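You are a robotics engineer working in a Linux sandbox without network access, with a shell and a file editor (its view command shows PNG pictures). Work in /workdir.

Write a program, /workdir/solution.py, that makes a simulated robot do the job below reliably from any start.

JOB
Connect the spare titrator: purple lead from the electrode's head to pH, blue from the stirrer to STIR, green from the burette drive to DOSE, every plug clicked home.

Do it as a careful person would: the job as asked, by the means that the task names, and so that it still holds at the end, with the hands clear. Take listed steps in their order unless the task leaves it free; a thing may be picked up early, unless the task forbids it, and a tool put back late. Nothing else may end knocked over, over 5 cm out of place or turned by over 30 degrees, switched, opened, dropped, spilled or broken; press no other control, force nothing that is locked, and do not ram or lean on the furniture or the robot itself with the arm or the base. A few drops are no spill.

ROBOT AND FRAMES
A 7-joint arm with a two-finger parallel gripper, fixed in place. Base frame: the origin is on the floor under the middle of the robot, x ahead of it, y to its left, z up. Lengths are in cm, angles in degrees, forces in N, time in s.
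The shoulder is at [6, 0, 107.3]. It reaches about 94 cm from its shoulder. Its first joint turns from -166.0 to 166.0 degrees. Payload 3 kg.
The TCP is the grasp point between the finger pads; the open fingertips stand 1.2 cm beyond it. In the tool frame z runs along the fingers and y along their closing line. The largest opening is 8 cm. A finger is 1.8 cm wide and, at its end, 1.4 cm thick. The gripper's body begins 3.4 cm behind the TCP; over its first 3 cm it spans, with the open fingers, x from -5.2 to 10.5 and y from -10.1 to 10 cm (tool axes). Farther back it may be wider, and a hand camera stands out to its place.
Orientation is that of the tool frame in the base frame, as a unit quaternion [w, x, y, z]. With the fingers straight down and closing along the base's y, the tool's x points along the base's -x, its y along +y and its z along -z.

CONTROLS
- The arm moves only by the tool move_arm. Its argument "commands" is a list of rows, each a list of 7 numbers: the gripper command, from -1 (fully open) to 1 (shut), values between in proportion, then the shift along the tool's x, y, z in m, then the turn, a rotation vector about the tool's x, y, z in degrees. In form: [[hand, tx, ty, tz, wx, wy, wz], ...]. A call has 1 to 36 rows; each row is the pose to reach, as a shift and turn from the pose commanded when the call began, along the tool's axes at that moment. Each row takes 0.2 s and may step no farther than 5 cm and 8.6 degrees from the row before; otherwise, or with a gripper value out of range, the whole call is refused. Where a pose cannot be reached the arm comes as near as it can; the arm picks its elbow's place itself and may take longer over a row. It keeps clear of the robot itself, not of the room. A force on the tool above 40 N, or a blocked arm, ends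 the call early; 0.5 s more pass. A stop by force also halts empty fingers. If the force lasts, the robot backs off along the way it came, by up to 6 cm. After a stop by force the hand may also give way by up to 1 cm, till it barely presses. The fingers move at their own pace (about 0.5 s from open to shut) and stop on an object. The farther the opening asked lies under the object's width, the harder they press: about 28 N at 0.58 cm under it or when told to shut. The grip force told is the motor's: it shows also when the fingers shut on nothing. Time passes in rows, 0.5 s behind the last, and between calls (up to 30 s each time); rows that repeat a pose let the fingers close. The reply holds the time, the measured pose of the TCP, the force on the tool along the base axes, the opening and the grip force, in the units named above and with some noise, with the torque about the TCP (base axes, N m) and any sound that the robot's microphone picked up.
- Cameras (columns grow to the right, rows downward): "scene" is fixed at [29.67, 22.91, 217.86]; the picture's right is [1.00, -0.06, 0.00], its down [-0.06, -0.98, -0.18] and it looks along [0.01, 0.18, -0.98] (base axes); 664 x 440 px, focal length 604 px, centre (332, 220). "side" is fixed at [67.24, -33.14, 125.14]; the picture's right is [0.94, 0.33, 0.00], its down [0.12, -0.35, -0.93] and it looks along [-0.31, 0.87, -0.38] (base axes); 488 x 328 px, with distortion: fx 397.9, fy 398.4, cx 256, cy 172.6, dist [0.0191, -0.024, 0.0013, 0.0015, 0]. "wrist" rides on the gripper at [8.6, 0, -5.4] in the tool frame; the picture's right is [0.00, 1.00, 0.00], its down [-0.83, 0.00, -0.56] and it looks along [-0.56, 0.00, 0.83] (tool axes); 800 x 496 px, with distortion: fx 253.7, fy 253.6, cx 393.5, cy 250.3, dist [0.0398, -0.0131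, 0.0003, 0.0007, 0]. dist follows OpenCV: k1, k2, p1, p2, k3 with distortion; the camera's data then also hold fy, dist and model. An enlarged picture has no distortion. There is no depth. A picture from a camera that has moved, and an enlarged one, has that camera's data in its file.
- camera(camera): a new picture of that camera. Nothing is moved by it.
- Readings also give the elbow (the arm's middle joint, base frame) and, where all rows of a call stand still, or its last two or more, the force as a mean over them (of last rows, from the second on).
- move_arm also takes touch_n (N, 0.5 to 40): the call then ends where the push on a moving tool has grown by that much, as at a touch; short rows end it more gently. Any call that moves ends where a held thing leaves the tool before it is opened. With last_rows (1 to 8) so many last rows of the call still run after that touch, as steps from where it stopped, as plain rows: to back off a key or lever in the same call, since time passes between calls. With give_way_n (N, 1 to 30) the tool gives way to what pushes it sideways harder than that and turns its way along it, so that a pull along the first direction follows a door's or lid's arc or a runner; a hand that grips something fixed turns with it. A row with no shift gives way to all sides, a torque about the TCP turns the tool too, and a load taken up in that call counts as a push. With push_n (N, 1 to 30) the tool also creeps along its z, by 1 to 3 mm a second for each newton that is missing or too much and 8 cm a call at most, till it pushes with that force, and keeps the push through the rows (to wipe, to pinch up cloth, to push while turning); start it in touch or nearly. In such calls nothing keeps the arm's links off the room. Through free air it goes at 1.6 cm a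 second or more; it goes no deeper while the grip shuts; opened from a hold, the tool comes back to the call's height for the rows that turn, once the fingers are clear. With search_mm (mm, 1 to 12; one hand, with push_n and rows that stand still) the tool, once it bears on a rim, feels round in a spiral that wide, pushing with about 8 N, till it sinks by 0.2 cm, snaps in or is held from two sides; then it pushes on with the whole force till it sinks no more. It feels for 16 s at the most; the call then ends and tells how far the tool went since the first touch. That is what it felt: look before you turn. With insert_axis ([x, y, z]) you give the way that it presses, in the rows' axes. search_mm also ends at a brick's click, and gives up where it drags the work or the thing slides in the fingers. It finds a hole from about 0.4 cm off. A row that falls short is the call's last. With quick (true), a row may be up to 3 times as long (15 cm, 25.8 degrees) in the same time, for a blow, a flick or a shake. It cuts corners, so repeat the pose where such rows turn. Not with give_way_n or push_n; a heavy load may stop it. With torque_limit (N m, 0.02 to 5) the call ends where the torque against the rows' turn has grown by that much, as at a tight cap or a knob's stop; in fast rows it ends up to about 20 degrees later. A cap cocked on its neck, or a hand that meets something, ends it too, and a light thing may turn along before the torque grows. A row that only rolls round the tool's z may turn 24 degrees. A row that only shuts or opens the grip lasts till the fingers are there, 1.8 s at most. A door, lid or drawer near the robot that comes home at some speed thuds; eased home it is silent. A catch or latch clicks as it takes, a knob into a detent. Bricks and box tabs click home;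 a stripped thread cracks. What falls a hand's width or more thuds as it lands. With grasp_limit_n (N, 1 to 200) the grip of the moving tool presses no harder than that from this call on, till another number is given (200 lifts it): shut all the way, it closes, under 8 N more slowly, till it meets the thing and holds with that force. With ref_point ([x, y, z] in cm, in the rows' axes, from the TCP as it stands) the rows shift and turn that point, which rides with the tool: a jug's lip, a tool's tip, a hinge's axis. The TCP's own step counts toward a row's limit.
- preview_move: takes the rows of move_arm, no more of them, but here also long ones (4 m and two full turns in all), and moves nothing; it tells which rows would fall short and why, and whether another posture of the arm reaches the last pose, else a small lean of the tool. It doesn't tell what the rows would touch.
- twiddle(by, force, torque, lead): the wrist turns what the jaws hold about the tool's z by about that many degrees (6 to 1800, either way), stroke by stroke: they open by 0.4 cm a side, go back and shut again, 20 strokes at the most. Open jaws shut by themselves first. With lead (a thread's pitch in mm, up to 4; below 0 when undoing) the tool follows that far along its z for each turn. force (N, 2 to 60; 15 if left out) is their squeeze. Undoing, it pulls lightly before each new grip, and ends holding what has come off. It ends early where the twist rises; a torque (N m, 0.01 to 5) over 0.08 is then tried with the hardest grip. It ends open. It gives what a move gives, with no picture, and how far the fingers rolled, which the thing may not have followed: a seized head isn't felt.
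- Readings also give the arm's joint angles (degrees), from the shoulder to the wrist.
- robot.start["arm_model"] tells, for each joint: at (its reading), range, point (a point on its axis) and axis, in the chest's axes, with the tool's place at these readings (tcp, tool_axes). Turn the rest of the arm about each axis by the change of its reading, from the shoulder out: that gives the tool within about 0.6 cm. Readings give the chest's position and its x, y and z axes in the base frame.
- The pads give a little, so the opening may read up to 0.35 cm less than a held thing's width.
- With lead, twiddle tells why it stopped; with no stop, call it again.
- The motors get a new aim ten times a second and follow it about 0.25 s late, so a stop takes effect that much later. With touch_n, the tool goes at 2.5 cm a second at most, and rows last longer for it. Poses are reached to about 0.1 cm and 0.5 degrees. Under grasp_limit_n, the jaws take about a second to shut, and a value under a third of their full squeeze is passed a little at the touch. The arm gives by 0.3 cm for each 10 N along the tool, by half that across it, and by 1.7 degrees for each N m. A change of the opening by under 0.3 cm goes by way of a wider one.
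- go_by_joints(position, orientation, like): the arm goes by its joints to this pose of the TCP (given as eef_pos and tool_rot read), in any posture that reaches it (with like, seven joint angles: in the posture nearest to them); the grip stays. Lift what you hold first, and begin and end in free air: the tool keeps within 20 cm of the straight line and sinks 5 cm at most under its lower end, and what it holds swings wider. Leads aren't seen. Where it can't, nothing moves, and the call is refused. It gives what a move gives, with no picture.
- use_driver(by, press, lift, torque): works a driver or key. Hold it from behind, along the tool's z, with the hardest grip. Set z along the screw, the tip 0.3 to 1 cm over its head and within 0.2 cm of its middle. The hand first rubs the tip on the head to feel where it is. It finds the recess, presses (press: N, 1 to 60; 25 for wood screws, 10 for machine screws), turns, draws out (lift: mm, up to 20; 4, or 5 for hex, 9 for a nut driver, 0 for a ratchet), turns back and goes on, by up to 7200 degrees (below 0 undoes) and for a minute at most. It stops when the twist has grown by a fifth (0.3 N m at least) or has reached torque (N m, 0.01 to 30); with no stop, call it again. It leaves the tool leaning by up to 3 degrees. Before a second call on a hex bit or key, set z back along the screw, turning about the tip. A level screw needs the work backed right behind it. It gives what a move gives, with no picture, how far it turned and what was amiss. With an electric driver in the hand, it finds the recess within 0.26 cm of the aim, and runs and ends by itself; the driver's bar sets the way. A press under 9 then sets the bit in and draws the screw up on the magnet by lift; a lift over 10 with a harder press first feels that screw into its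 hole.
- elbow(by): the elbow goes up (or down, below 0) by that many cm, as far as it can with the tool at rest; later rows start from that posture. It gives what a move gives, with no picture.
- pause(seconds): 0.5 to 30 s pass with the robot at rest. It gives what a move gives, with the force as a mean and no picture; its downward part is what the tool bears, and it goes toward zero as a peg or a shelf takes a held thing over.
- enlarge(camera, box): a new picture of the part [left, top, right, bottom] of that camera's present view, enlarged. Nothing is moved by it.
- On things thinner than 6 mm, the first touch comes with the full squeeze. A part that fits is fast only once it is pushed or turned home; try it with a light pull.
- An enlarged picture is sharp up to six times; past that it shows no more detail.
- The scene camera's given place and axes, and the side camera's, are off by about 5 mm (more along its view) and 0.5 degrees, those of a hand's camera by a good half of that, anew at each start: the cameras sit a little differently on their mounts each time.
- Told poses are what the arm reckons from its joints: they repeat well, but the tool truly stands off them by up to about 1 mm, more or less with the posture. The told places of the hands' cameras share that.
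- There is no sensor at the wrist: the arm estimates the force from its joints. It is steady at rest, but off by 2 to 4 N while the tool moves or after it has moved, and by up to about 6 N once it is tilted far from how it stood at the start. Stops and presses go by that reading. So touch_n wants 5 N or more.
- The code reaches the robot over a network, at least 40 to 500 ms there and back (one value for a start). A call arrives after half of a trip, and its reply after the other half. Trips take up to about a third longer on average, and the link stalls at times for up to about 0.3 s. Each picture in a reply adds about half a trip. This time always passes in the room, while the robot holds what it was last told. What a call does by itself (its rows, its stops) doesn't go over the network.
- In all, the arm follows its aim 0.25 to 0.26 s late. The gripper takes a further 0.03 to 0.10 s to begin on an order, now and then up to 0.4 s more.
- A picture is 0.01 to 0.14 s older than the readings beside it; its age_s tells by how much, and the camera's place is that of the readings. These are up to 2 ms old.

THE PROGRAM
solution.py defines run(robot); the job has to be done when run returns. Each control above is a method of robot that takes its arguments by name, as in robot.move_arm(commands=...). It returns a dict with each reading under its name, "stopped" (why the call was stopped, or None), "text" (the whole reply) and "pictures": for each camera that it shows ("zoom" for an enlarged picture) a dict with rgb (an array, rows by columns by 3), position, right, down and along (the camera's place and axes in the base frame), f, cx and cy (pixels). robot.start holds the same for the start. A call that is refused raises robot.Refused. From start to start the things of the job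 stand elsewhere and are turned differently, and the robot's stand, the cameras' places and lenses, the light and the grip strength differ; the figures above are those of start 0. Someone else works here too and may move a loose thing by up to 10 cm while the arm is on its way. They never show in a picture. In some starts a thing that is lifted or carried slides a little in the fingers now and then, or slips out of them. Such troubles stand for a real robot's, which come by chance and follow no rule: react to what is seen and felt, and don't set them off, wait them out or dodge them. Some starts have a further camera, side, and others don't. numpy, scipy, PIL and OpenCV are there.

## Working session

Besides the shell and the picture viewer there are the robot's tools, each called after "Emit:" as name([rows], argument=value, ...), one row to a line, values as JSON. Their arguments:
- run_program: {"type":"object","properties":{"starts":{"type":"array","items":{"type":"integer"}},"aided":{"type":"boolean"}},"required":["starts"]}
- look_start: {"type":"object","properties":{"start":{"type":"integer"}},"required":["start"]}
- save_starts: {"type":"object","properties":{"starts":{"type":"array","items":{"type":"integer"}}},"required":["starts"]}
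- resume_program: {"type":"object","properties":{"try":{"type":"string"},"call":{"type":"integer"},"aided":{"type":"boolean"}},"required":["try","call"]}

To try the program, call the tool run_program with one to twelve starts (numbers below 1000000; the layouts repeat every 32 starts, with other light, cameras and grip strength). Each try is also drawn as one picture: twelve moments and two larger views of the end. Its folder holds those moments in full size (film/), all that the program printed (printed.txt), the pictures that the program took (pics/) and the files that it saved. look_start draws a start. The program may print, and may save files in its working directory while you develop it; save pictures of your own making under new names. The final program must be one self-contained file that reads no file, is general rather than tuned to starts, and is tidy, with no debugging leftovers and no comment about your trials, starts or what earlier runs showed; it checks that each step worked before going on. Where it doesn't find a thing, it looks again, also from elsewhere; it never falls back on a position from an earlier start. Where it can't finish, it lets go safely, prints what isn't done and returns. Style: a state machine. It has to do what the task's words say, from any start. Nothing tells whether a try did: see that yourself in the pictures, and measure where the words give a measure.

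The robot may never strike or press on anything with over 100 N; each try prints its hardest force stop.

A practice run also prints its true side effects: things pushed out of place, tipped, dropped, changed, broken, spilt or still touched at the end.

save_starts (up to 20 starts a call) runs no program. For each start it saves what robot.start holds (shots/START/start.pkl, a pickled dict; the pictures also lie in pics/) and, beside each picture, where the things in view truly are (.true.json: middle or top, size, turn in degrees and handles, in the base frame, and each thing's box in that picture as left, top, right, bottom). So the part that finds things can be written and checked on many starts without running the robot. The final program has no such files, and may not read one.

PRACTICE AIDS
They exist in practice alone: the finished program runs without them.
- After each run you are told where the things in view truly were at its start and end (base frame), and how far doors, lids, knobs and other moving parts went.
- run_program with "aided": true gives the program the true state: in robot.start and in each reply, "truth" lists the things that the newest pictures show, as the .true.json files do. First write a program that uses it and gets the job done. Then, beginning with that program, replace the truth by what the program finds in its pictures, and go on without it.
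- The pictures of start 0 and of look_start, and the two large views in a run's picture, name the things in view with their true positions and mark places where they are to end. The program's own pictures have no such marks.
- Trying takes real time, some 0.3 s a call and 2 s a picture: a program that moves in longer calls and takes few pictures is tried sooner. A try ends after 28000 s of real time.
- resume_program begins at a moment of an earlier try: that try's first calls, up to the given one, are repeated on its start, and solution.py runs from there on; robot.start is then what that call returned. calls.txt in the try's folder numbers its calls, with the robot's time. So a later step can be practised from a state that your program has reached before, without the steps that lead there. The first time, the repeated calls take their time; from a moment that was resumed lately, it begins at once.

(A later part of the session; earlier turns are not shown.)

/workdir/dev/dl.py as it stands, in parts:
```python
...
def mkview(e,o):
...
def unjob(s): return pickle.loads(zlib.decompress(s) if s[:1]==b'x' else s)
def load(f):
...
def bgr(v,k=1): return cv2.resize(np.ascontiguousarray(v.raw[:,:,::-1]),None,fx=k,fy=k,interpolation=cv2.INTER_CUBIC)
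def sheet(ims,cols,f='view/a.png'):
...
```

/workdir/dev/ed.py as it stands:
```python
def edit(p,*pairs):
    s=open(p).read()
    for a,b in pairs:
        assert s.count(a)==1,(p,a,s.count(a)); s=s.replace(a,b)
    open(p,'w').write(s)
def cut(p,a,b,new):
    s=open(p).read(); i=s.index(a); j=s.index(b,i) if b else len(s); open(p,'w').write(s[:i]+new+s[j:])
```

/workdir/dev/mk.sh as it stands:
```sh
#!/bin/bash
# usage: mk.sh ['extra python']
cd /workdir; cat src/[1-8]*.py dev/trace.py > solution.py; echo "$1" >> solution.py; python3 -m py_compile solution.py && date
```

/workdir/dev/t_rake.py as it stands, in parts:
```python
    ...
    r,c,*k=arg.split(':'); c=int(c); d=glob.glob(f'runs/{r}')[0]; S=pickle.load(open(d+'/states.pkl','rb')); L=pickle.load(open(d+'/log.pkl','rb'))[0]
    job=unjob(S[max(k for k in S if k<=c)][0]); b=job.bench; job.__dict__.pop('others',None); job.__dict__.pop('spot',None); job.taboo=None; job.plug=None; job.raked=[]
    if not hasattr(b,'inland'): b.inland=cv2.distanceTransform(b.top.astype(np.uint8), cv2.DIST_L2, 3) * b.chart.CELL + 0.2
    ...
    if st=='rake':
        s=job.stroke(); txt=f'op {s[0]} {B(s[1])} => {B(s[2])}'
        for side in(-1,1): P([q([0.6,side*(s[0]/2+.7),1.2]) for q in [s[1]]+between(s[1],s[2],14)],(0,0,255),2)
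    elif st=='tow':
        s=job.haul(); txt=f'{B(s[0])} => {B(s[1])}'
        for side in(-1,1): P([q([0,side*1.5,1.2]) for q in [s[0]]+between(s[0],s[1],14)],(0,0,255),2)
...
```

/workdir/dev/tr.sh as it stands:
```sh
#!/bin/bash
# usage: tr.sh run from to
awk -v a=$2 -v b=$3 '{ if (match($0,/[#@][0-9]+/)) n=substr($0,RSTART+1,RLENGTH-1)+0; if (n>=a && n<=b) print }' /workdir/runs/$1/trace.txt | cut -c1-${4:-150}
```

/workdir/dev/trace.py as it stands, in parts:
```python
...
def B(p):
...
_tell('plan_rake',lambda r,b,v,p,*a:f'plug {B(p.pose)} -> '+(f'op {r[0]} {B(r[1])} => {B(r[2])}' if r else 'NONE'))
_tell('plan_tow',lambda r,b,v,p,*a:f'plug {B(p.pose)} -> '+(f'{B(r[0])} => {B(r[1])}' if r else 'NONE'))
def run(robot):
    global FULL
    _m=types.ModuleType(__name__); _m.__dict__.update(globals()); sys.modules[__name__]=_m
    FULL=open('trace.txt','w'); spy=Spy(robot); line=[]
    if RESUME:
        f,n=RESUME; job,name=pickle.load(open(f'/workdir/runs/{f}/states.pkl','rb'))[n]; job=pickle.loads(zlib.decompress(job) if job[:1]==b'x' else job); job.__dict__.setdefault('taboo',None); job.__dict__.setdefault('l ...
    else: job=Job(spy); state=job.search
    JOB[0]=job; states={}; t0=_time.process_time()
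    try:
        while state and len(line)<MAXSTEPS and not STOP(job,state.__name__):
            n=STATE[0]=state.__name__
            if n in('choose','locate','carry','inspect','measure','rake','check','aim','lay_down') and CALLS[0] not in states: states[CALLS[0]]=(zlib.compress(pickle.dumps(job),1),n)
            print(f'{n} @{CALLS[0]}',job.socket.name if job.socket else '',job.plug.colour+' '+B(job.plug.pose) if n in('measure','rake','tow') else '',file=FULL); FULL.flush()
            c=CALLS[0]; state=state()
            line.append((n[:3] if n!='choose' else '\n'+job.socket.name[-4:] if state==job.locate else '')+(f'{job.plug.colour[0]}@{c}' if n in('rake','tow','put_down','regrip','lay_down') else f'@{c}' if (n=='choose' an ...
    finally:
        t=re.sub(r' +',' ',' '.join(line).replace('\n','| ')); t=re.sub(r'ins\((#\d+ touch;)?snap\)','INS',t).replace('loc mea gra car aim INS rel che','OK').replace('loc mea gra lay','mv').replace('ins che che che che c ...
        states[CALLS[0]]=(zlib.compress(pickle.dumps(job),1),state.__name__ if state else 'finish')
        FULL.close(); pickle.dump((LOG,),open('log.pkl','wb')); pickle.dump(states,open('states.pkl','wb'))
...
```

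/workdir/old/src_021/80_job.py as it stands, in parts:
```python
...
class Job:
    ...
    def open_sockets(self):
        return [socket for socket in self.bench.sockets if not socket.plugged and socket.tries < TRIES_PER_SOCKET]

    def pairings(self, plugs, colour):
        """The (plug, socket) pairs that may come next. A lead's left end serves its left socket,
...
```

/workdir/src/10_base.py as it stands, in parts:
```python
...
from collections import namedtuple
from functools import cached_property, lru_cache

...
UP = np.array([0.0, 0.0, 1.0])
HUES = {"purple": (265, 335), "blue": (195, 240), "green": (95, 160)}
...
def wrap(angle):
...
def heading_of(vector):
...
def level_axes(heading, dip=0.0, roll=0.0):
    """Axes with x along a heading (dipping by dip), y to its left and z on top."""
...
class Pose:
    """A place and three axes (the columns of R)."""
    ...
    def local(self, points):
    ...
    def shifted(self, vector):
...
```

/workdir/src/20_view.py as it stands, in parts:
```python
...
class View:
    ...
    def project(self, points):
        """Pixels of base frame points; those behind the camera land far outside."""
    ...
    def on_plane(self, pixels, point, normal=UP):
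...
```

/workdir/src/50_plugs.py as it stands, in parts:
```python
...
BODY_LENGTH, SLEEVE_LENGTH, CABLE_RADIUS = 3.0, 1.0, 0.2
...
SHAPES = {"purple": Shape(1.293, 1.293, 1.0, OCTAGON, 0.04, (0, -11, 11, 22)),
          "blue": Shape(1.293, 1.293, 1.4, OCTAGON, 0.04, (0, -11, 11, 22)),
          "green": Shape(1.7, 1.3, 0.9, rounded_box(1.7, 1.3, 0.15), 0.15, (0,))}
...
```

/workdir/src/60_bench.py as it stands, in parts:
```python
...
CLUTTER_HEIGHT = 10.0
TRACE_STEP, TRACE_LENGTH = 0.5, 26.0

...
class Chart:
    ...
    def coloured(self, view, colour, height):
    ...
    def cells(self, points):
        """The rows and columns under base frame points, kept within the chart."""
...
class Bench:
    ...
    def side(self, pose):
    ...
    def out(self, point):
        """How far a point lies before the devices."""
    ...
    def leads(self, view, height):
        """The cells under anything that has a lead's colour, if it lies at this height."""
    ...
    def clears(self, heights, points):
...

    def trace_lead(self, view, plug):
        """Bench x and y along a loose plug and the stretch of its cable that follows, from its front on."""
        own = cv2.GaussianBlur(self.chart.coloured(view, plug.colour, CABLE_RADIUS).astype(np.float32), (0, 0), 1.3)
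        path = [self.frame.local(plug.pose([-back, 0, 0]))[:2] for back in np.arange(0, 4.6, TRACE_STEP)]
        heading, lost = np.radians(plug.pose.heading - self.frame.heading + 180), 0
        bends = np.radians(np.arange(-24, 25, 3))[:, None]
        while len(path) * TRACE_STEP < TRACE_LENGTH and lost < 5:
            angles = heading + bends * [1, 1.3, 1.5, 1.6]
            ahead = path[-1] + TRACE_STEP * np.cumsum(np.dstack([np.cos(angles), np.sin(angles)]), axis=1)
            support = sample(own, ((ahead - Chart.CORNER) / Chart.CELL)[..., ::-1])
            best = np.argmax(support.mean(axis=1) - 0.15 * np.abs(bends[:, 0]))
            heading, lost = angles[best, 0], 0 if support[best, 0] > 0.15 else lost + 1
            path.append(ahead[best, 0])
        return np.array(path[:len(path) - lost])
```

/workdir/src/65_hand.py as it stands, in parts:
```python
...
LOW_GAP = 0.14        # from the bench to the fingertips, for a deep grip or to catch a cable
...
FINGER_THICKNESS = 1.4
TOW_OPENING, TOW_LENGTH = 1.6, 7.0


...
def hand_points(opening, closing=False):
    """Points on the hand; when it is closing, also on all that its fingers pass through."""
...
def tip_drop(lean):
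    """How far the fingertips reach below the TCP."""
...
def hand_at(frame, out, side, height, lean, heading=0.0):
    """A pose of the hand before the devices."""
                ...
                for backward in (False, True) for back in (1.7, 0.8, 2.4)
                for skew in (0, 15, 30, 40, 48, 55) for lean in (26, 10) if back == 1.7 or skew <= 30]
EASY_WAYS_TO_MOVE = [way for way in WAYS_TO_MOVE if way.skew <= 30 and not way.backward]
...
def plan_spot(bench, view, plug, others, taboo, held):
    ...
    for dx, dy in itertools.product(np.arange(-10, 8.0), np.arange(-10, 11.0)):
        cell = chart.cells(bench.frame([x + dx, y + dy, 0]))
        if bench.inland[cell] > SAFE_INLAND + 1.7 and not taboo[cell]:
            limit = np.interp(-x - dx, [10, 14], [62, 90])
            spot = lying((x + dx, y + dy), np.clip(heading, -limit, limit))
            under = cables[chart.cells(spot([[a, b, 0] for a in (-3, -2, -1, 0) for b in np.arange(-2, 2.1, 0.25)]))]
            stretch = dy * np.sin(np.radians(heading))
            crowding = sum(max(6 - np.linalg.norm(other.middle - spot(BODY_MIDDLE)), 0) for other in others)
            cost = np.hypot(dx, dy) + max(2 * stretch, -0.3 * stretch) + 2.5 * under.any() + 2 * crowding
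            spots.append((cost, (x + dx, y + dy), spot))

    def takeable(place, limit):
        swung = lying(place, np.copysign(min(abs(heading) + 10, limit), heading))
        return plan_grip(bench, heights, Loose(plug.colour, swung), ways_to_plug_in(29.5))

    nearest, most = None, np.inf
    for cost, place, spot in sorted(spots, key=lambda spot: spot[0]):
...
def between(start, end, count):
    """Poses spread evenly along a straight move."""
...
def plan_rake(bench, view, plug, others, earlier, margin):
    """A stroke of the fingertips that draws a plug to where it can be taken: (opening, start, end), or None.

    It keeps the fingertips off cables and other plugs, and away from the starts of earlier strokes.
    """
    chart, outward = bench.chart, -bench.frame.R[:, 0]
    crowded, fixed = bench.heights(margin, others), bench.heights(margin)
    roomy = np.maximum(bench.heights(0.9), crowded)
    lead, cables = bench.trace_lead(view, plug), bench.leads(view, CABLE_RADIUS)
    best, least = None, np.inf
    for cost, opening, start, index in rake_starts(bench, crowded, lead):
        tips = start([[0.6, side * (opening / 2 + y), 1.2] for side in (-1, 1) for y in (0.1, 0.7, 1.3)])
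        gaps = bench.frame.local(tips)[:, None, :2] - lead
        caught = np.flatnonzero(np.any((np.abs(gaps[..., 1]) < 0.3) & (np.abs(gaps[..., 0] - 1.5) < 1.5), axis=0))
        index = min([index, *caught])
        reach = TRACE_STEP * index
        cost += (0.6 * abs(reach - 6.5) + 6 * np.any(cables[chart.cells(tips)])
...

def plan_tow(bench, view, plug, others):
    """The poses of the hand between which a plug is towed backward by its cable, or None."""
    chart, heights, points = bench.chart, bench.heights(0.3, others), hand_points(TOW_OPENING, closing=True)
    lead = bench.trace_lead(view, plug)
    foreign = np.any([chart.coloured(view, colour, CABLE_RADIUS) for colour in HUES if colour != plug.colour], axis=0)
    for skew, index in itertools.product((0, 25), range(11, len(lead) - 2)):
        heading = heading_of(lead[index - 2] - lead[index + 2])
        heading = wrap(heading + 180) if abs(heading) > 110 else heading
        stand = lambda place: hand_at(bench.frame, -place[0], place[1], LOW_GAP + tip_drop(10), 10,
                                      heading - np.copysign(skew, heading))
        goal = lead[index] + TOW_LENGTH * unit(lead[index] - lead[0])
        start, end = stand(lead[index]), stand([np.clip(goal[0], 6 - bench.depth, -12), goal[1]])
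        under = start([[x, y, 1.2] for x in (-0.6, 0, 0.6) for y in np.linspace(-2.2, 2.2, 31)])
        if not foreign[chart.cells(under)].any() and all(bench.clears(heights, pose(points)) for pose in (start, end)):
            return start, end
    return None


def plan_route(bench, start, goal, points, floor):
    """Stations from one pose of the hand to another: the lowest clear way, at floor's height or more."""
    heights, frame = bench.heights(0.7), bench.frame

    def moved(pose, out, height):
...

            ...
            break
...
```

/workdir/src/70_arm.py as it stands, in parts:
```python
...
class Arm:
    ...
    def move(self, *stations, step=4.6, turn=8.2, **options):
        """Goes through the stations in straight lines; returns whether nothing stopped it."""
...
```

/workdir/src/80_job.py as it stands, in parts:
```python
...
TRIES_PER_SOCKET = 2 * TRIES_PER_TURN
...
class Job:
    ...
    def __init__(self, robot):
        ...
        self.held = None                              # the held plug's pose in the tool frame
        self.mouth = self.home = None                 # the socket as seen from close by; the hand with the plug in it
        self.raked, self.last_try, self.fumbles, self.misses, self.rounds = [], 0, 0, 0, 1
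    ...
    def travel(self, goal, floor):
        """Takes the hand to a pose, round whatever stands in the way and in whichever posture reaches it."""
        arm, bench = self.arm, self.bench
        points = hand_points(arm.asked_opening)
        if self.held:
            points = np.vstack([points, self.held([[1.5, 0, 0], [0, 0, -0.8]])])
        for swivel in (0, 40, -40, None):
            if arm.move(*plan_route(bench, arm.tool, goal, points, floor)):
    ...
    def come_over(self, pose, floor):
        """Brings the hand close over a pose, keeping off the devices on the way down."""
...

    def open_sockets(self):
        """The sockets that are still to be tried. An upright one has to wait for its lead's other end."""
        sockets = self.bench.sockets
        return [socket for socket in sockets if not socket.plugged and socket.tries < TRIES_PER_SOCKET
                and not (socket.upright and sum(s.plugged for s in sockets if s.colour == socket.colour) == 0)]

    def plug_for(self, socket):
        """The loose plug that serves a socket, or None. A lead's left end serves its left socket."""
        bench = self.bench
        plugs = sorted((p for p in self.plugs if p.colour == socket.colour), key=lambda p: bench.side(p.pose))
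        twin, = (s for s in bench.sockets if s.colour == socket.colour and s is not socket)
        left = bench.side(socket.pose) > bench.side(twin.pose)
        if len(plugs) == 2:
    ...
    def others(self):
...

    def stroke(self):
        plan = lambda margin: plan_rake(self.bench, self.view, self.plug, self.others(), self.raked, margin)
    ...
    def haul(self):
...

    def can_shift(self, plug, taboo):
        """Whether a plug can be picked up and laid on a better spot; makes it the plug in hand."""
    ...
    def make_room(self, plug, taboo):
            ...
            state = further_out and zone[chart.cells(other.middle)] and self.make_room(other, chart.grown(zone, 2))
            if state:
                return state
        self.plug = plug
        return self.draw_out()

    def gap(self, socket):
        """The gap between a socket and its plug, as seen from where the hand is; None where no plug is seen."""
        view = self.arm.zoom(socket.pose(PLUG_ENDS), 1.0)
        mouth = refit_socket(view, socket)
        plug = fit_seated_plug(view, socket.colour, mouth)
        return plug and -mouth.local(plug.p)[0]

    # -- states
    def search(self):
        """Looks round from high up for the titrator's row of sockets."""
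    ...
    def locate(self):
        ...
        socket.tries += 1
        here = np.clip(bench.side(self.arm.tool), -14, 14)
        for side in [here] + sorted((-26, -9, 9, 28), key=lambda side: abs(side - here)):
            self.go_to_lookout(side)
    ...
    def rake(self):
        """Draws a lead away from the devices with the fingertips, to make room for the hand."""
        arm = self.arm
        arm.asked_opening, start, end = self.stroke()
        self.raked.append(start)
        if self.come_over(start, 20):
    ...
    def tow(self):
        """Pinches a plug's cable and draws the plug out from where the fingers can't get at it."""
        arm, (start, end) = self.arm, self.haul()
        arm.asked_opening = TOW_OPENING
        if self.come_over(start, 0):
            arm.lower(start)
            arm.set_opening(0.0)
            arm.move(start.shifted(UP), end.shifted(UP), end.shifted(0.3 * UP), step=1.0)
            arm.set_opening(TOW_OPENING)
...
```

View /workdir/view/b.png

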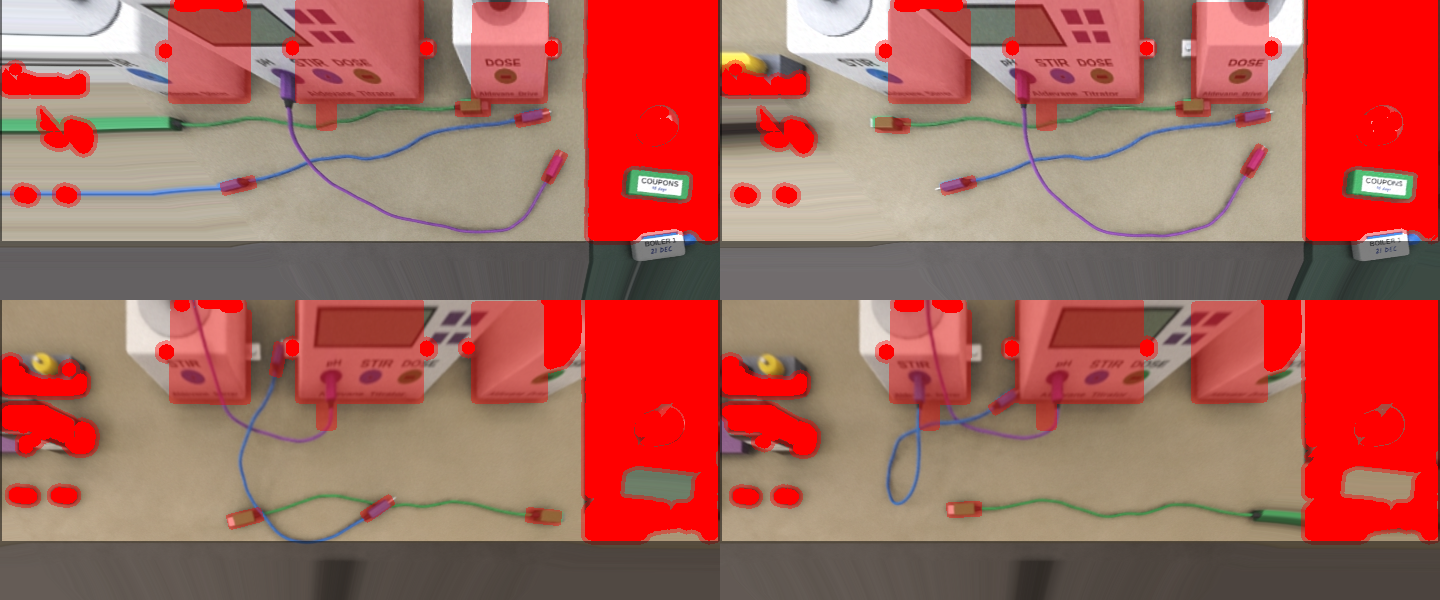

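View /workdir/view/a.png

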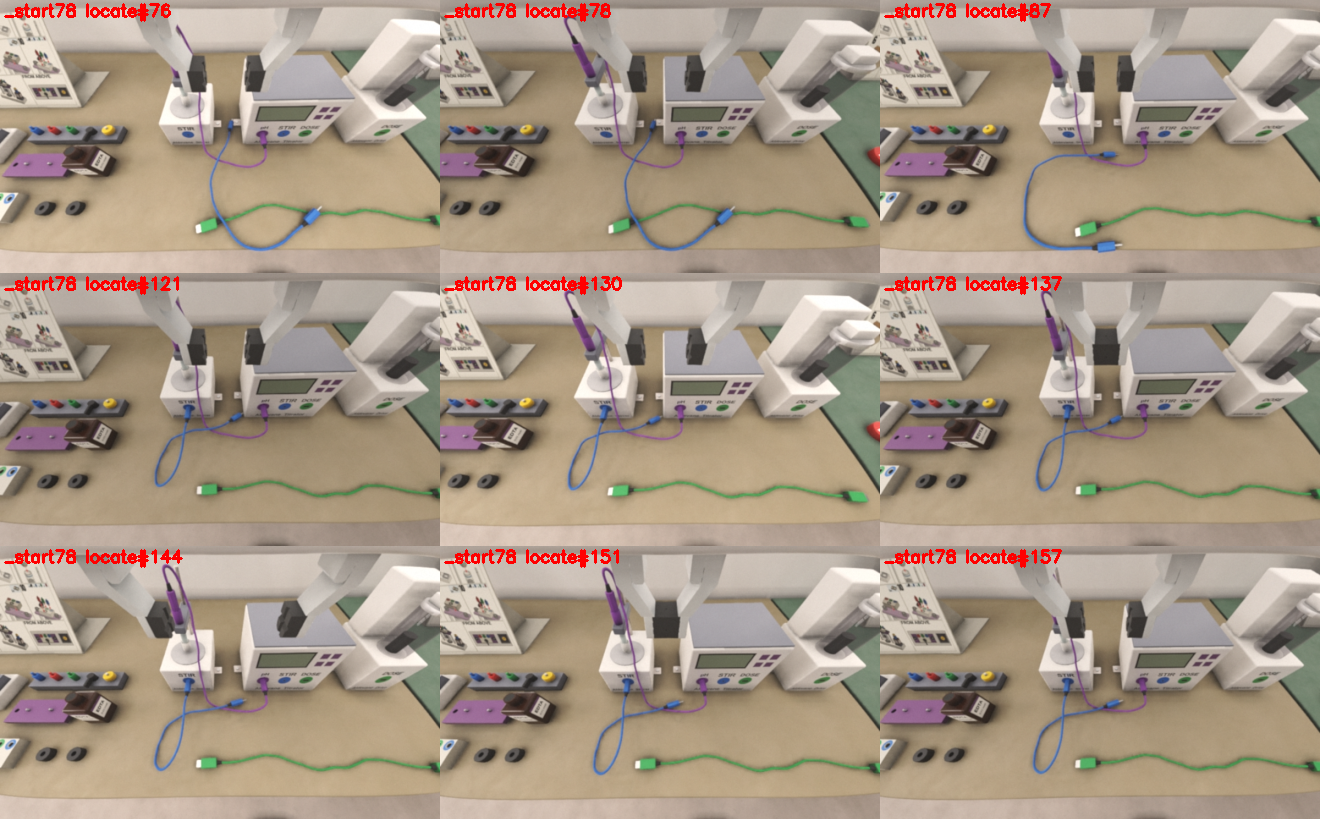

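```bash
cd /workdir; python3 - <<'EOF'
exec(open('dev/dl.py').read())
ims=[]
for r,cs in (('031_start78',(17,32,52)),('027_start35',(17,43,58))):
    L=pickle.load(open(f'runs/{r}/log.pkl','rb'))[0]
    for e in L:
        if int(e[0].split('#')[1]) in cs: ims.append(cv2.resize(bgr(mkview(e,None))[::-1,::-1][240:440,120:700],None,fx=1.25,fy=1.25,interpolation=cv2.INTER_CUBIC))
sheet([ims[i] for i in (0,3,1,4,2,5)],2)
EOF
dev/tr.sh 031_start78 50 68 60; dev/tr.sh 031_start78 78 85 70; for r in 031_start72:205:216 031_start75:185:200; do IFS=: read a b c <<< $r; dev/tr.sh $a $b $c 90 | grep -v "^   #\|choose"; done; grep -n -B3 "limit" runs/031_start70/trace.txt | cut -c1-140
```

```text
choose @50 pH 
locate @50 the electrode's head 
   #51 t66 move 2 u-3.96 v9.99 z27.03 h0 F [0, -1, -2] w 2.7
measure @52 the electrode's head purple u28.17 v15.12 z0.65 
   #53 t71 move 15 u26.70 v14.67 z19.75 h109 F [-1, -1, -1] 
     fit_lying_plug u28.00 v15.24 z0.65 h112 dip -0.0 seen 0
grasp @54 the electrode's head 
   #55 t72 move 4 u25.69 v15.22 z4.03 h112 F [0, 1, 0] w 1.8
     fit_lying_plug u28.00 v15.18 z0.74 h110 dip -1.6 seen 0
   #57 t74 move 1 u25.50 v14.34 z2.74 h110 F [-1, -1, 0] w 1
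   #58 t76 move 7 u25.54 v14.21 z1.53 h110 F [0, -1, -1] w 1
   #59 t77 move 2 u25.54 v14.21 z1.53 h110 F [0, -1, -1] w 1
carry @59 the electrode's head 
   #60 t79 move 8 u11.07 v12.23 z32.90 h109 F [0, 0, -1] w 1
   #61 t82 move 14 u22.64 v-0.33 z23.99 h181 F [1, -3, -1] w
aim @61 the electrode's head 
     fit_held_plug [0.09, 0.05, 0.02] [0.0, -1.7, -0.3]
     refit_socket [0.11, -0.1, 0.13] [0.0, 0.0, 0.0]
   #64 t84 move 4 u22.58 v-4.45 z22.89 h180 F [1, -2, -2] w 
insert @64 the electrode's head 
   #65 t86 move 4 u22.55 v-4.47 z22.19 h180 F [1, -4, 3] w 1
   #66 t89 move 12 u22.57 v-4.45 z21.43 h180 F [-1, -5, 19] 
   #67 t90 move 1 u22.56 v-4.48 z21.44 h180 F [1, -2, 2] w 1
release @67 the electrode's head 
   #68 t91 move 2 u22.55 v-4.48 z21.34 h180 F [1, -2, 0] w 2
tow @78 the stirrer blue u11.94 v-7.38 z0.64 h-10
     plan_tow plug u11.94 v-7.38 z0.64 h-10 -> u16.81 v5.58 z1.46 h-20
   #79 t108 move 6 u16.83 v6.50 z3.93 h-19 F [0, 0, -2] w 1.56 [39, 30
   #80 t110 move 1 u16.76 v5.71 z2.63 h-20 F [-1, -1, -2] w 1.56 [38, 
   #81 t112 move 7 u16.79 v5.54 z1.45 h-20 F [0, -1, -1] w 1.56 [38, 3
   #82 t113 move 2 u16.79 v5.54 z1.45 h-20 F [0, 0, -1] w 0.0 [38, 35,
   #83 t115 move 10 u19.26 v12.17 z1.78 h-20 F [-1, 0, -2] w 0.0 [48, 
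   #84 t116 move 2 u19.25 v12.18 z1.78 h-20 F [-1, 0, -2] w 1.61 [48, 
   #85 t118 move 2 u19.26 v12.20 z6.72 h-20 F [-1, -1, -1] w 1.61 [48,
locate @85 the stirrer 
check @205 STIR 
     refit_socket [-0.0, 0.07, 0.0] [0.0, 0.0, 0.0]
     fit_seated_plug purple [-0.17, 0.01, 0.01] [-2.5, -0.1, -2.2]
     refit_socket [0.01, 0.02, -0.03] [0.0, 0.0, 0.0]
     fit_seated_plug purple [-0.16, 0.03, -0.0] [4.2, -0.4, -3.5]
     refit_socket [-0.0, 0.02, -0.0] [0.0, 0.0, 0.0]
     fit_seated_plug purple [-0.16, 0.02, -0.0] [-2.4, -0.2, -3.1]
regrip @211 pH 
insert @214 pH 
release @215 pH 
check @185 STIR 
     refit_socket [0.0, -0.02, 0.02] [0.0, 0.0, 0.0]
     fit_seated_plug purple [-0.24, 0.02, 0.01] [14.3, 0.4, -2.7]
     refit_socket [-0.0, -0.0, 0.03] [0.0, 0.0, 0.0]
     fit_seated_plug purple [-0.24, 0.03, 0.01] [10.6, -0.1, -2.4]
     refit_socket [0.0, -0.02, 0.01] [0.0, 0.0, 0.0]
     fit_seated_plug purple [-0.24, 0.02, 0.01] [-19.7, 0.8, -2.6]
regrip @191 pH 
insert @194 pH 
release @195 pH 
check @197 pH 
     refit_socket [0.01, -0.02, 0.02] [0.0, 0.0, 0.0]
     fit_seated_plug purple [0.0, 0.0, -0.0] [14.1, 0.1, -1.3]
inspect @199 pH 
check @199 pH 
     refit_socket [0.0, 0.0, -0.02] [0.0, 0.0, 0.0]
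     fit_seated_plug green [-0.0, -0.01, -0.01] [1.7, 0.3, 0.0]
8-     plan_rake plug u-28.91 v6.86 z0.65 h-89 -> op 0.0 u-20.91 v5.85 z1.51 h0 => u-20.91 v9.85 z1.51 h0
9-   #18 t24 move 10 u-20.76 v6.92 z3.82 h-0 F [0, -2, 0] w 0.0 [19, 43, 13, 116, 7, -4, -26]   
10-   #19 t25 move 1 u-20.85 v5.83 z2.74 h0 F [-1, -2, 1] w 0.0 [20, 46, 13, 113, 7, -4, -26]   
11:   #20 t28 move 7 u-20.92 v5.94 z1.60 h0 F [-1, -2, 1] w 0.0 [19, 47, 13, 112, 7, -5, -26]  stopped in row 7: the force on the tool passe
```

View /workdir/view/a.png

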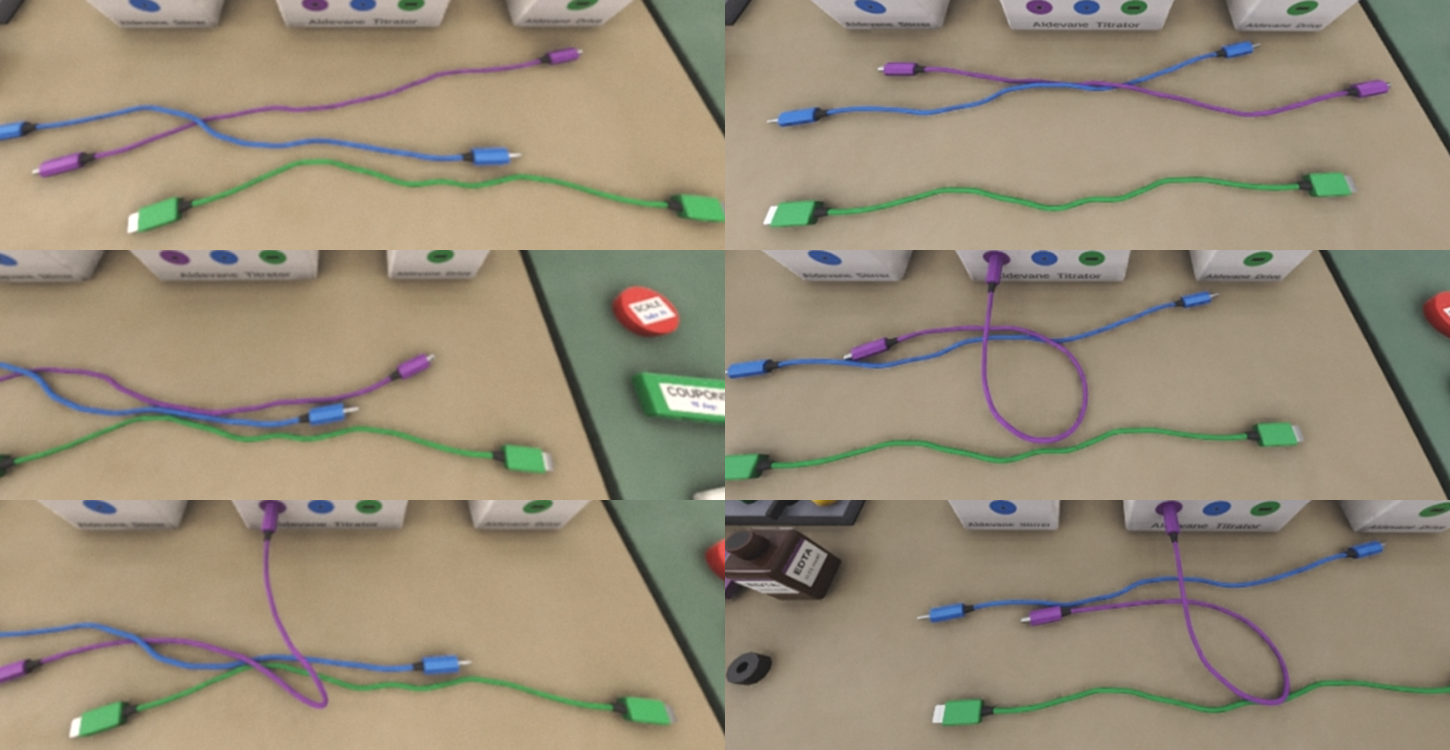

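```bash
cd /workdir; cat > dev/t_cam.py <<'EOF'
exec(open('dev/dl.py').read())
import re
# for every lowering: what lies under the camera's lowest edge, and whether the move was stopped
for d in sorted(glob.glob('runs/02[7-9]*')+glob.glob('runs/03*')):
    T=open(d+'/trace.txt').read().split('\n'); S=None; st=''
    for l in T:
        if re.match(r'\w',l): st=l.split()[0]
        m=re.match(r'   #(\d+) t\d+ move ([5-7]) u([-\d.]+) v([-\d.]+) z([\d.]+) h([-\d]+)',l)
        if not m or st not in('rake','grasp','tow','lay_down') or float(m[5])>2.2 or 'stopped' not in l: continue
        S=S or pickle.load(open(d+'/states.pkl','rb')); c=int(m[1]); job=unjob(S[max(k for k in S if k<c)][0]); b=job.bench
        t=hand_at(b.frame,float(m[4]),float(m[3]),float(m[5]),27,float(m[6])); cam=t([9.45,0,-4.85])
        near=min(((np.linalg.norm((p.middle-cam)[:2]),p.colour,(Pose(cam,level_axes(t.heading+180)).local(p.middle)).round(1).tolist()) for p in job.plugs))
        print(d[5:],st,c,'z',m[5],'LIMIT' if 'limit' in l else 'touch','nearest plug to camera %.1f'%near[0],near[1:],'table z %.2f'%b.frame.p[2], 'w',re.search(r' w ([\d.]+)',l)[1])
EOF
python3 dev/t_cam.py
```

```text
027_start32 rake 140 z 1.93 touch nearest plug to camera 8.2 ('blue', [8.1, 0.5, -1.3]) table z 73.99 w 2.99
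027_start32 grasp 164 z 2.14 touch nearest plug to camera 9.3 ('green', [-2.2, 9.0, -1.5]) table z 73.99 w 2.99
027_start44 grasp 57 z 1.49 LIMIT nearest plug to camera 7.2 ('green', [6.4, 3.3, -0.9]) table z 74.03 w 1.89
028_start48 lay_down 28 z 1.68 touch nearest plug to camera 11.2 ('blue', [6.4, 9.2, -1.1]) table z 73.96 w 1.24
028_start50 rake 83 z 1.51 LIMIT nearest plug to camera 7.8 ('green', [-3.0, -7.2, -0.9]) table z 74.02 w 7.62
028_start53 rake 107 z 1.48 LIMIT nearest plug to camera 9.5 ('green', [-2.8, -9.0, -0.9]) table z 74.08 w 7.56
028_start54 lay_down 63 z 1.91 touch nearest plug to camera 5.7 ('green', [3.8, -4.3, -1.3]) table z 73.98 w 2.98
030_start68 rake 93 z 1.91 touch nearest plug to camera 5.2 ('green', [-2.2, -4.7, -1.3]) table z 73.95 w 2.95
031_start70 rake 20 z 1.60 LIMIT nearest plug to camera 1.8 ('green', [1.2, -1.3, -1.0]) table z 73.89 w 0.0
031_start72 rake 86 z 1.85 touch nearest plug to camera 6.7 ('green', [-3.4, 5.7, -1.2]) table z 74.03 w 2.97
031_start73 lay_down 174 z 1.90 touch nearest plug to camera 12.2 ('green', [12.1, 1.9, -1.3]) table z 74.04 w 1.6
```

```bash
cd /workdir; cat > /tmp/e3.py <<'EOF'
exec(open('dev/ed.py').read())
edit('src/60_bench.py',
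("TRACE_STEP, TRACE_LENGTH = 0.5, 26.0","TRACE_STEP = 0.5"),
('''    def trace_lead(self, view, plug):
        """Bench x and y along a loose plug and the stretch of its cable that follows, from its front on."""
        own = cv2.GaussianBlur(self.chart.coloured(view, plug.colour, CABLE_RADIUS).astype(np.float32), (0, 0), 1.3)
        path = [self.frame.local(plug.pose([-back, 0, 0]))[:2] for back in np.arange(0, 4.6, TRACE_STEP)]
        heading, lost = np.radians(plug.pose.heading - self.frame.heading + 180), 0
        bends = np.radians(np.arange(-24, 25, 3))[:, None]
        while len(path) * TRACE_STEP < TRACE_LENGTH and lost < 5:
''','''    def trace_lead(self, view, colour, plug, length):
        """Bench x and y along a lead from the pose of one of its plugs on, as if all of it lay on the bench."""
        own = cv2.GaussianBlur(self.chart.coloured(view, colour, CABLE_RADIUS).astype(np.float32), (0, 0), 1.3)
        body = plug([[-back, 0, CABLE_RADIUS - SHAPES[colour].height / 2] for back in np.arange(0, 4.6, TRACE_STEP)])
        path = list(self.frame.local(view.on_plane(view.project(body), self.frame.p + CABLE_RADIUS * UP))[:, :2])
        heading, lost = np.radians(heading_of(path[-1] - path[0])), 0
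        bends = np.radians(np.arange(-24, 25, 3))[:, None]
        while len(path) * TRACE_STEP < length and lost < 5:
'''))
edit('src/65_hand.py',
("lead, cables = bench.trace_lead(view, plug), bench.leads(view, CABLE_RADIUS)","lead, cables = bench.trace_lead(view, plug.colour, plug.pose, RAKE_REACH), bench.leads(view, CABLE_RADIUS)"),
("TOW_OPENING, TOW_LENGTH = 1.6, 7.0\n","RAKE_REACH = 26.0     # how far from a plug its cable is raked or pinched at the most\nLEAD_LENGTH = 54.0    # from one plug's front to the other's, at the most\nTOW_OPENING, TOW_LIFT = 1.6, 2.5\n"),
("for lean in (26, 10) if back","for lean in (10, 26) if back"),
("max(2 * stretch, -0.3 * stretch)","max(2 * stretch, -0.5 * stretch)"))
cut('src/65_hand.py','def plan_tow(','def plan_route(','''def towed(tail, hook, goals, length):
    """Where the tail of a string of this length ends up when its other end goes straight from hook to each goal."""
    for points in np.linspace(hook + 0 * goals, goals, 12):
        distance = np.linalg.norm(tail - points, axis=1, keepdims=True) + 1e-6
        tail = points + (tail - points) * np.minimum(length / distance, 1)
    return tail


def plan_tow(bench, view, colour, lead, others, anchored):
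    """A pinch and pull that brings the beginning of a traced lead into the open: (opening, start, end), or None.

    If the lead's other end is anchored in a socket, the pull leaves that side slack.
    """
    chart, heights, points = bench.chart, bench.heights(0.3, others), hand_points(TOW_OPENING, closing=True)
    foreign = np.any([chart.coloured(view, other, CABLE_RADIUS) for other in HUES if other != colour], axis=0)
    goals, tows = np.array(list(itertools.product((-11.5, 6.5 - bench.depth), np.arange(-24, 25, 3.0)))), []
    last = min(len(lead) * TRACE_STEP - (16 if anchored else 2), RAKE_REACH)
    for index, skew in itertools.product(range(11, int(last / TRACE_STEP), 2), (0, 25)):
        hook, heading = lead[index], heading_of(lead[index - 2] - lead[index + 2])
        heading = wrap(heading + 180) if abs(heading) > 110 else heading
        start = hand_at(bench.frame, -hook[0], hook[1], LOW_GAP + tip_drop(10), 10, heading - np.copysign(skew, heading))
        under = start([[x, y, 1.2] for x in (-0.6, 0, 0.6) for y in np.linspace(-2.2, 2.2, 31)])
        if foreign[chart.cells(under)].any() or not bench.clears(heights, start(points)):
            continue
        tails = towed(lead[0], hook, goals, index * TRACE_STEP)
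        moved, drag = np.linalg.norm(tails - lead[0], axis=1), np.linalg.norm(goals - hook, axis=1)
        shortfall = np.abs(-tails[:, 0] - np.clip(-tails[:, 0], 10, bench.depth - 5)) + np.maximum(7 - moved, 0)
        costs = shortfall + 0.2 * drag + 0.04 * skew + 0.4 * max(hook[0] + 9, 0)
        slack = np.linalg.norm(goals - lead[-1], axis=1) < 0.8 * TRACE_STEP * (len(lead) - index)
        tows += [(costs[i], start, start.shifted(bench.frame.R[:, :2] @ (goals[i] - hook)))
                 for i in np.flatnonzero((moved > 2) & (slack | (not anchored)))]
    for _, start, end in sorted(tows, key=lambda tow: tow[0]):
        path = [pose.shifted(TOW_LIFT * UP) for pose in between(start, end, 6)] + [end]
        if all(bench.clears(heights, pose(points)) for pose in path):
            return TOW_OPENING, start, end
    return None


''')
cut('src/80_job.py','    def stroke(self):','    def can_shift(','''    def tow_of(self, colour, lead):
        anchored = any(socket.plugged for socket in self.bench.sockets if socket.colour == colour)
        return plan_tow(self.bench, self.view, colour, lead, self.plugs, anchored)

    def draw_out(self):
        """The state that moves the plug in hand by its cable, or None. Raking goes first, until it has failed twice."""
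        bench, view, plug = self.bench, self.view, self.plug
        rakes = [(self.rake, partial(plan_rake, bench, view, plug, self.others(), self.raked, margin))
                 for margin in (0.15, -0.15)]
        tows = [(self.tow, partial(self.tow_of, plug.colour, bench.trace_lead(view, plug.colour, plug.pose, LEAD_LENGTH)))]
        for state, plan in rakes + tows if len(self.raked) < 2 else tows + rakes:
            self.stroke = plan()
            if self.stroke:
                return state
        return None

    def lead_from_twin(self, socket):
        """A socket's lead as far as it can be followed from its other plug, beginning where it is lost."""
        twin = self.twin(socket)
        plug = twin if twin.plugged and not twin.upright else self.plug_for(twin)
        return self.bench.trace_lead(self.view, socket.colour, plug.pose, LEAD_LENGTH)[::-1] if plug else []

''')
edit('src/80_job.py',
("""        sockets = self.bench.sockets
        return [socket for socket in sockets if not socket.plugged and socket.tries < TRIES_PER_SOCKET
                and not (socket.upright and sum(s.plugged for s in sockets if s.colour == socket.colour) == 0)]
""","""        return [socket for socket in self.bench.sockets if not socket.plugged and socket.tries < TRIES_PER_SOCKET
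                and (self.twin(socket).plugged or not socket.upright)]
"""),
("""    def open_sockets(self):""",'''    def twin(self, socket):
        """The socket for the other end of the same lead."""
        return next(other for other in self.bench.sockets if other.colour == socket.colour and other is not socket)

    def open_sockets(self):'''),
("""        bench = self.bench
        plugs = sorted((p for p in self.plugs if p.colour == socket.colour), key=lambda p: bench.side(p.pose))
        twin, = (s for s in bench.sockets if s.colour == socket.colour and s is not socket)
""","""        bench, twin = self.bench, self.twin(socket)
        plugs = sorted((p for p in self.plugs if p.colour == socket.colour), key=lambda p: bench.side(p.pose))
"""),
("""        here = np.clip(bench.side(self.arm.tool), -14, 14)
""","""        here, followed, blind_tow = np.clip(bench.side(self.arm.tool), -14, 14), 0, None
"""),
("""                if state:
                    return state
        socket.tries = self.last_try
""","""                if state:
                    return state
                continue
            lead = self.lead_from_twin(socket)
            stroke = len(lead) > followed and self.tow_of(socket.colour, lead)
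            if stroke:
                followed, blind_tow = len(lead), stroke
        if blind_tow:
            self.stroke, socket.tries = blind_tow, socket.tries + 1
            return self.tow
        socket.tries = self.last_try
"""),
("arm.asked_opening, start, end = self.stroke()","arm.asked_opening, start, end = self.stroke"),
("""        arm, (start, end) = self.arm, self.haul()
        arm.asked_opening = TOW_OPENING
""","""        arm = self.arm
        arm.asked_opening, start, end = self.stroke
"""),
("arm.move(start.shifted(UP), end.shifted(UP), end.shifted(0.3 * UP), step=1.0)","arm.move(start.shifted(TOW_LIFT * UP), end.shifted(TOW_LIFT * UP), end.shifted(0.5 * UP), step=1.5)"),
("""        self.mouth = self.home = None ""","""        self.stroke = None                            # the opening, start and end for raking or towing a cable
        self.mouth = self.home = None """))
edit('src/10_base.py',("from functools import cached_property, lru_cache","from functools import cached_property, lru_cache, partial"))
edit('dev/t_rake.py',("s=job.stroke();","s=job.stroke;"),("s=job.haul(); txt=f'{B(s[0])} => {B(s[1])}'","s=job.stroke[1:]; txt=f'{B(s[0])} => {B(s[1])}'"),("job.raked=[]","job.raked=[Pose([0,0,0])]*int(k[1]) if k[1:] else []"))
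edit('dev/trace.py',("""lambda r,b,v,p,*a:f'plug {B(p.pose)} -> '+(f'{B(r[0])} => {B(r[1])}' if r else 'NONE'))""","""lambda r,b,v,c,l,*a:f'{c} from {l[0].round(1)} len {len(l)/2} -> '+(f'{B(r[1])} => {B(r[2])}' if r else 'NONE'))"""),
("if n in('measure','rake','tow') else","if n in('measure','rake') else"),("(f'{job.plug.colour[0]}@{c}' if n in('rake','tow','put_down','regrip','lay_down') else","(f'{job.plug.colour[0]}@{c}' if n in('rake','put_down','regrip','lay_down') else f'@{c}' if n=='tow' else"))
EOF
python3 /tmp/e3.py; awk 'length>120{print FILENAME": "FNR": "length}' src/*.py; python3 dev/t_rake.py 031_start70:126:5 031_start70:132:5 031_start78:76:2 031_start78:78:2 031_start78:121:3:2 031_start78:144:3:2 028_start52:58:0 027_start35:80:2 031_start73:60:1 031_start75:94:2:2 031_start72:90:2:2 031_start72:77:2:2
```

```text
src/65_hand.py: 232: 121
src/80_job.py: 105: 123
031_start70:126:5 tow None None u1.7 v15.8 h89 => u-6.0 v15.0 h89 2.7s
031_start70:132:5 tow None None u1.1 v15.8 h87 => u-6.0 v15.0 h87 1.4s
031_start78:76:2 tow None None u16.0 v5.4 h-19 => u-21.0 v14.9 h-19 2.1s
031_start78:78:2 tow blue u11.9 v-7.4 h-10 u17.0 v6.1 h-19 => u-21.0 v15.0 h-19 0.7s
031_start78:121:3:2 tow blue u10.0 v-0.5 h-55 u25.2 v5.0 h-38 => u24.0 v15.0 h-38 0.5s
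031_start78:144:3:2 tow blue u9.7 v3.2 h-73 u23.7 v6.5 h-36 => u24.0 v15.0 h-36 0.4s
028_start52:58:0 tow green u-26.0 v15.8 h-80 u-1.7 v17.5 h-94 => u6.0 v15.0 h-94 1.8s
027_start35:80:2 choose None None  2.1s
031_start73:60:1 tow purple u-29.9 v8.9 h-29 u-25.1 v17.1 h-40 => u-15.0 v15.0 h-40 1.1s
031_start75:94:2:2 tow blue u31.7 v1.8 h40 u20.5 v10.6 h61 => u3.0 v15.0 h61 0.6s
031_start72:90:2:2 rake blue u33.3 v0.5 h69 op 0.0 u22.0 v3.1 h0 => u22.0 v7.1 h0 0.9s
031_start72:77:2:2 rake blue u34.7 v0.6 h87 op 7.6 u17.4 v3.3 h15 => u17.4 v14.3 h15 0.9s
```

View /workdir/view/a.png

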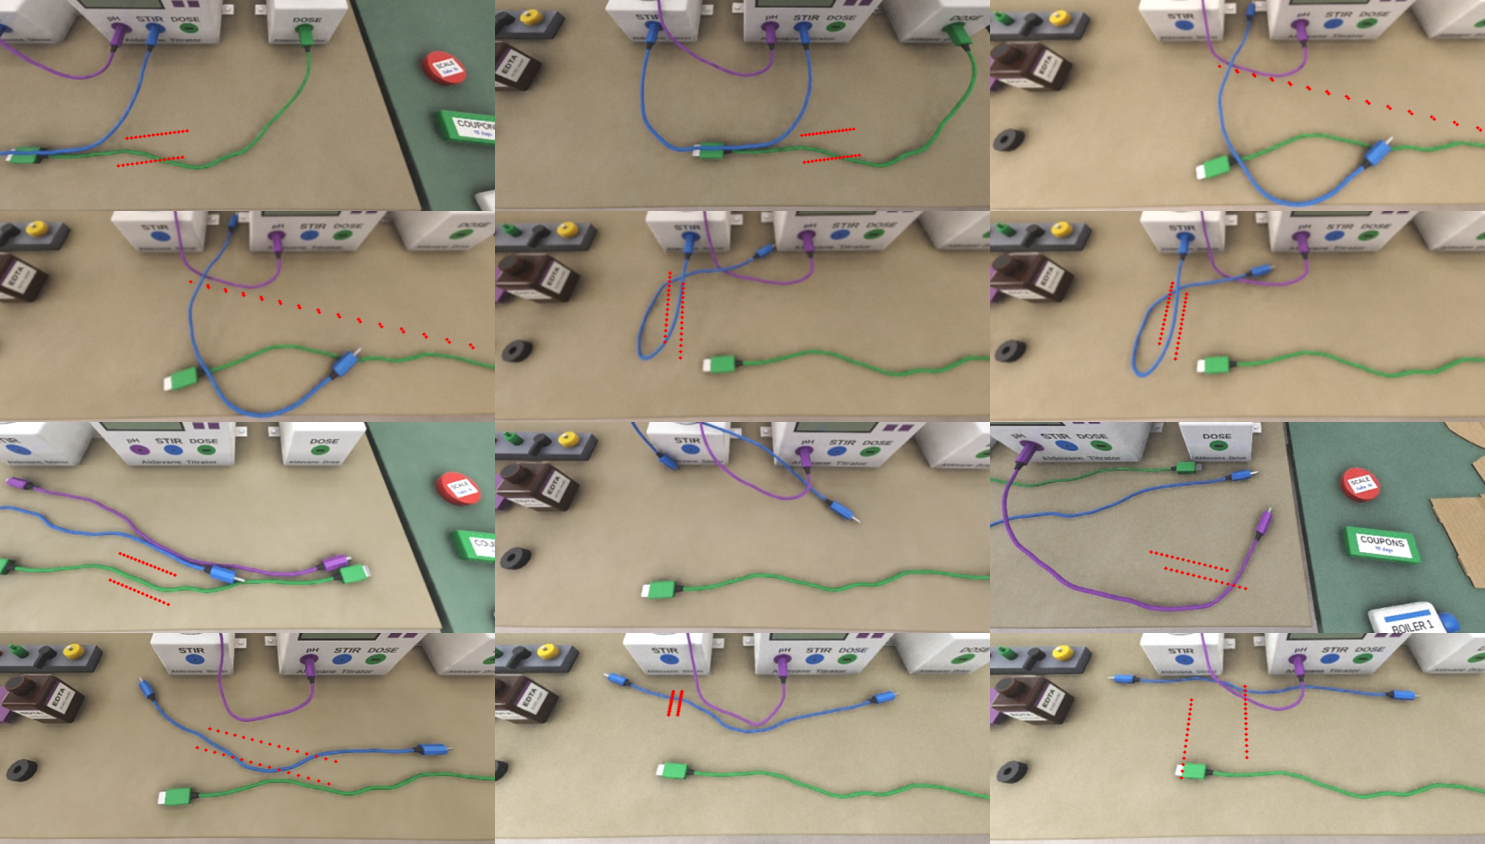

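```bash
cd /workdir; cat > /tmp/e4.py <<'EOF'
exec(open('dev/ed.py').read())
edit('src/65_hand.py',
("TOW_OPENING, TOW_LIFT = 1.6, 2.5\n","TOW_OPENING, TOW_LIFT, TOW_LANE = 1.6, 2.5, 11.5\n"),
("product((-11.5, 6.5","product((-TOW_LANE, 6.5"),
("""        start = hand_at(bench.frame, -hook[0], hook[1], LOW_GAP + tip_drop(10), 10, heading - np.copysign(skew, heading))
""","""        heading -= np.copysign(skew, heading)
        start = hand_at(bench.frame, -hook[0], hook[1], LOW_GAP + tip_drop(10), 10, heading)
"""))
edit('src/80_job.py',
("""        tows = [(self.tow, partial(self.tow_of, plug.colour, bench.trace_lead(view, plug.colour, plug.pose, LEAD_LENGTH)))]
""","""        lead = bench.trace_lead(view, plug.colour, plug.pose, LEAD_LENGTH)
        tows = [(self.tow, partial(self.tow_of, plug.colour, lead))]
"""),
("""        arm = self.arm
        arm.asked_opening, start, end = self.stroke
        if self.come_over(start, 0):
""","""        arm, bench = self.arm, self.bench
        arm.asked_opening, start, end = self.stroke
        lane = start.shifted(min(bench.out(start.p) - TOW_LANE, 0) * bench.frame.R[:, 0])
        if self.come_over(start, 0):
"""),
("arm.move(start.shifted(TOW_LIFT * UP), end.shifted(TOW_LIFT * UP), end.shifted(0.5 * UP), step=1.5)","arm.move(*(pose.shifted(TOW_LIFT * UP) for pose in (start, lane, end)), end.shifted(0.5 * UP), step=1.5)"))
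EOF
python3 /tmp/e4.py; awk 'length>120{print FILENAME": "FNR": "length}' src/*.py; dev/mk.sh "RESUME=('031_start70',124)"
```

```text
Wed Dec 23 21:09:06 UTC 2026
```

Emit:
resume_program(try="031_start70", call=124)

```text
start 70: the program ran to its end; ended at 298 s after 70 calls; force stops 1, the hardest at 40 N; side effects: none; picture: runs/032_start70/film.png
truly, at the start (base frame, cm): green lead middle [41.4, 43.3, 74.3]; green plug middle [25.2, 58.9, 74.6], turned 46.0 degrees; green plug middle [57.3, 27.5, 74.6], turned -134.0 degrees; blue lead middle [36.3, 54.9, 74.3]; blue plug middle [18.8, 69.3, 74.7], turned 50.0 degrees; blue plug middle [53.6, 40.1, 74.7], turned -130.0 degrees; purple lead middle [49.3, 46.8, 74.3]; purple plug middle [31.4, 63.5, 74.7], turned 46.0 degrees; purple plug middle [66.9, 29.8, 74.7], turned -134.0 degrees
truly, at the end (base frame, cm): green lead middle [53.3, 35.0, 76.4]; green plug middle [55.0, 49.3, 78.9], turned -45.0 degrees; green plug middle [67.4, 36.9, 79.0], turned -45.0 degrees; blue lead middle [36.1, 53.9, 76.4]; blue plug middle [35.7, 68.9, 79.0], turned 135.0 degrees; blue plug middle [51.6, 53.0, 79.0], turned 135.0 degrees; purple lead middle [40.7, 66.3, 85.7]; purple plug middle [40.5, 73.7, 94.5], turned -32.0 degrees; purple plug middle [47.9, 56.4, 78.9], turned -45.0 degrees; green case middle [74.5, 13.6, 74.8], turned -51.0 degrees; tin middle [80.5, 19.7, 74.8], turned -30.0 degrees
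truly, parts that move: mailer left inner wall turns from 90 (shut) to 0 (open) degrees: 0 at the start, 0 to 0 on the way, 0 at the end; mailer left wall top turns from 90 (shut) to 0 (open) degrees: 0 at the start, 0 to 0 on the way, 0 at the end; mailer left outer wall turns from 90 (shut) to 0 (open) degrees: 0 at the start, 0 to 0 on the way, 0 at the end; mailer left back ear turns from 90 (shut) to 0 (open) degrees: 0 at the start, 0 to 0 on the way, 0 at the end
| DOSE@124 loc tow@134 loc tow@151 OK END cpu 9 MB 208 plugged [1, 1, 1, 1, 1, 1]
```

```bash
cd /workdir; dev/mk.sh "RESUME=('031_start78',74); STOP=lambda job,n: job.bench.sockets[3].plugged and job.bench.sockets[2].plugged and n=='locate'"
```

```text
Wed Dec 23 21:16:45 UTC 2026
```

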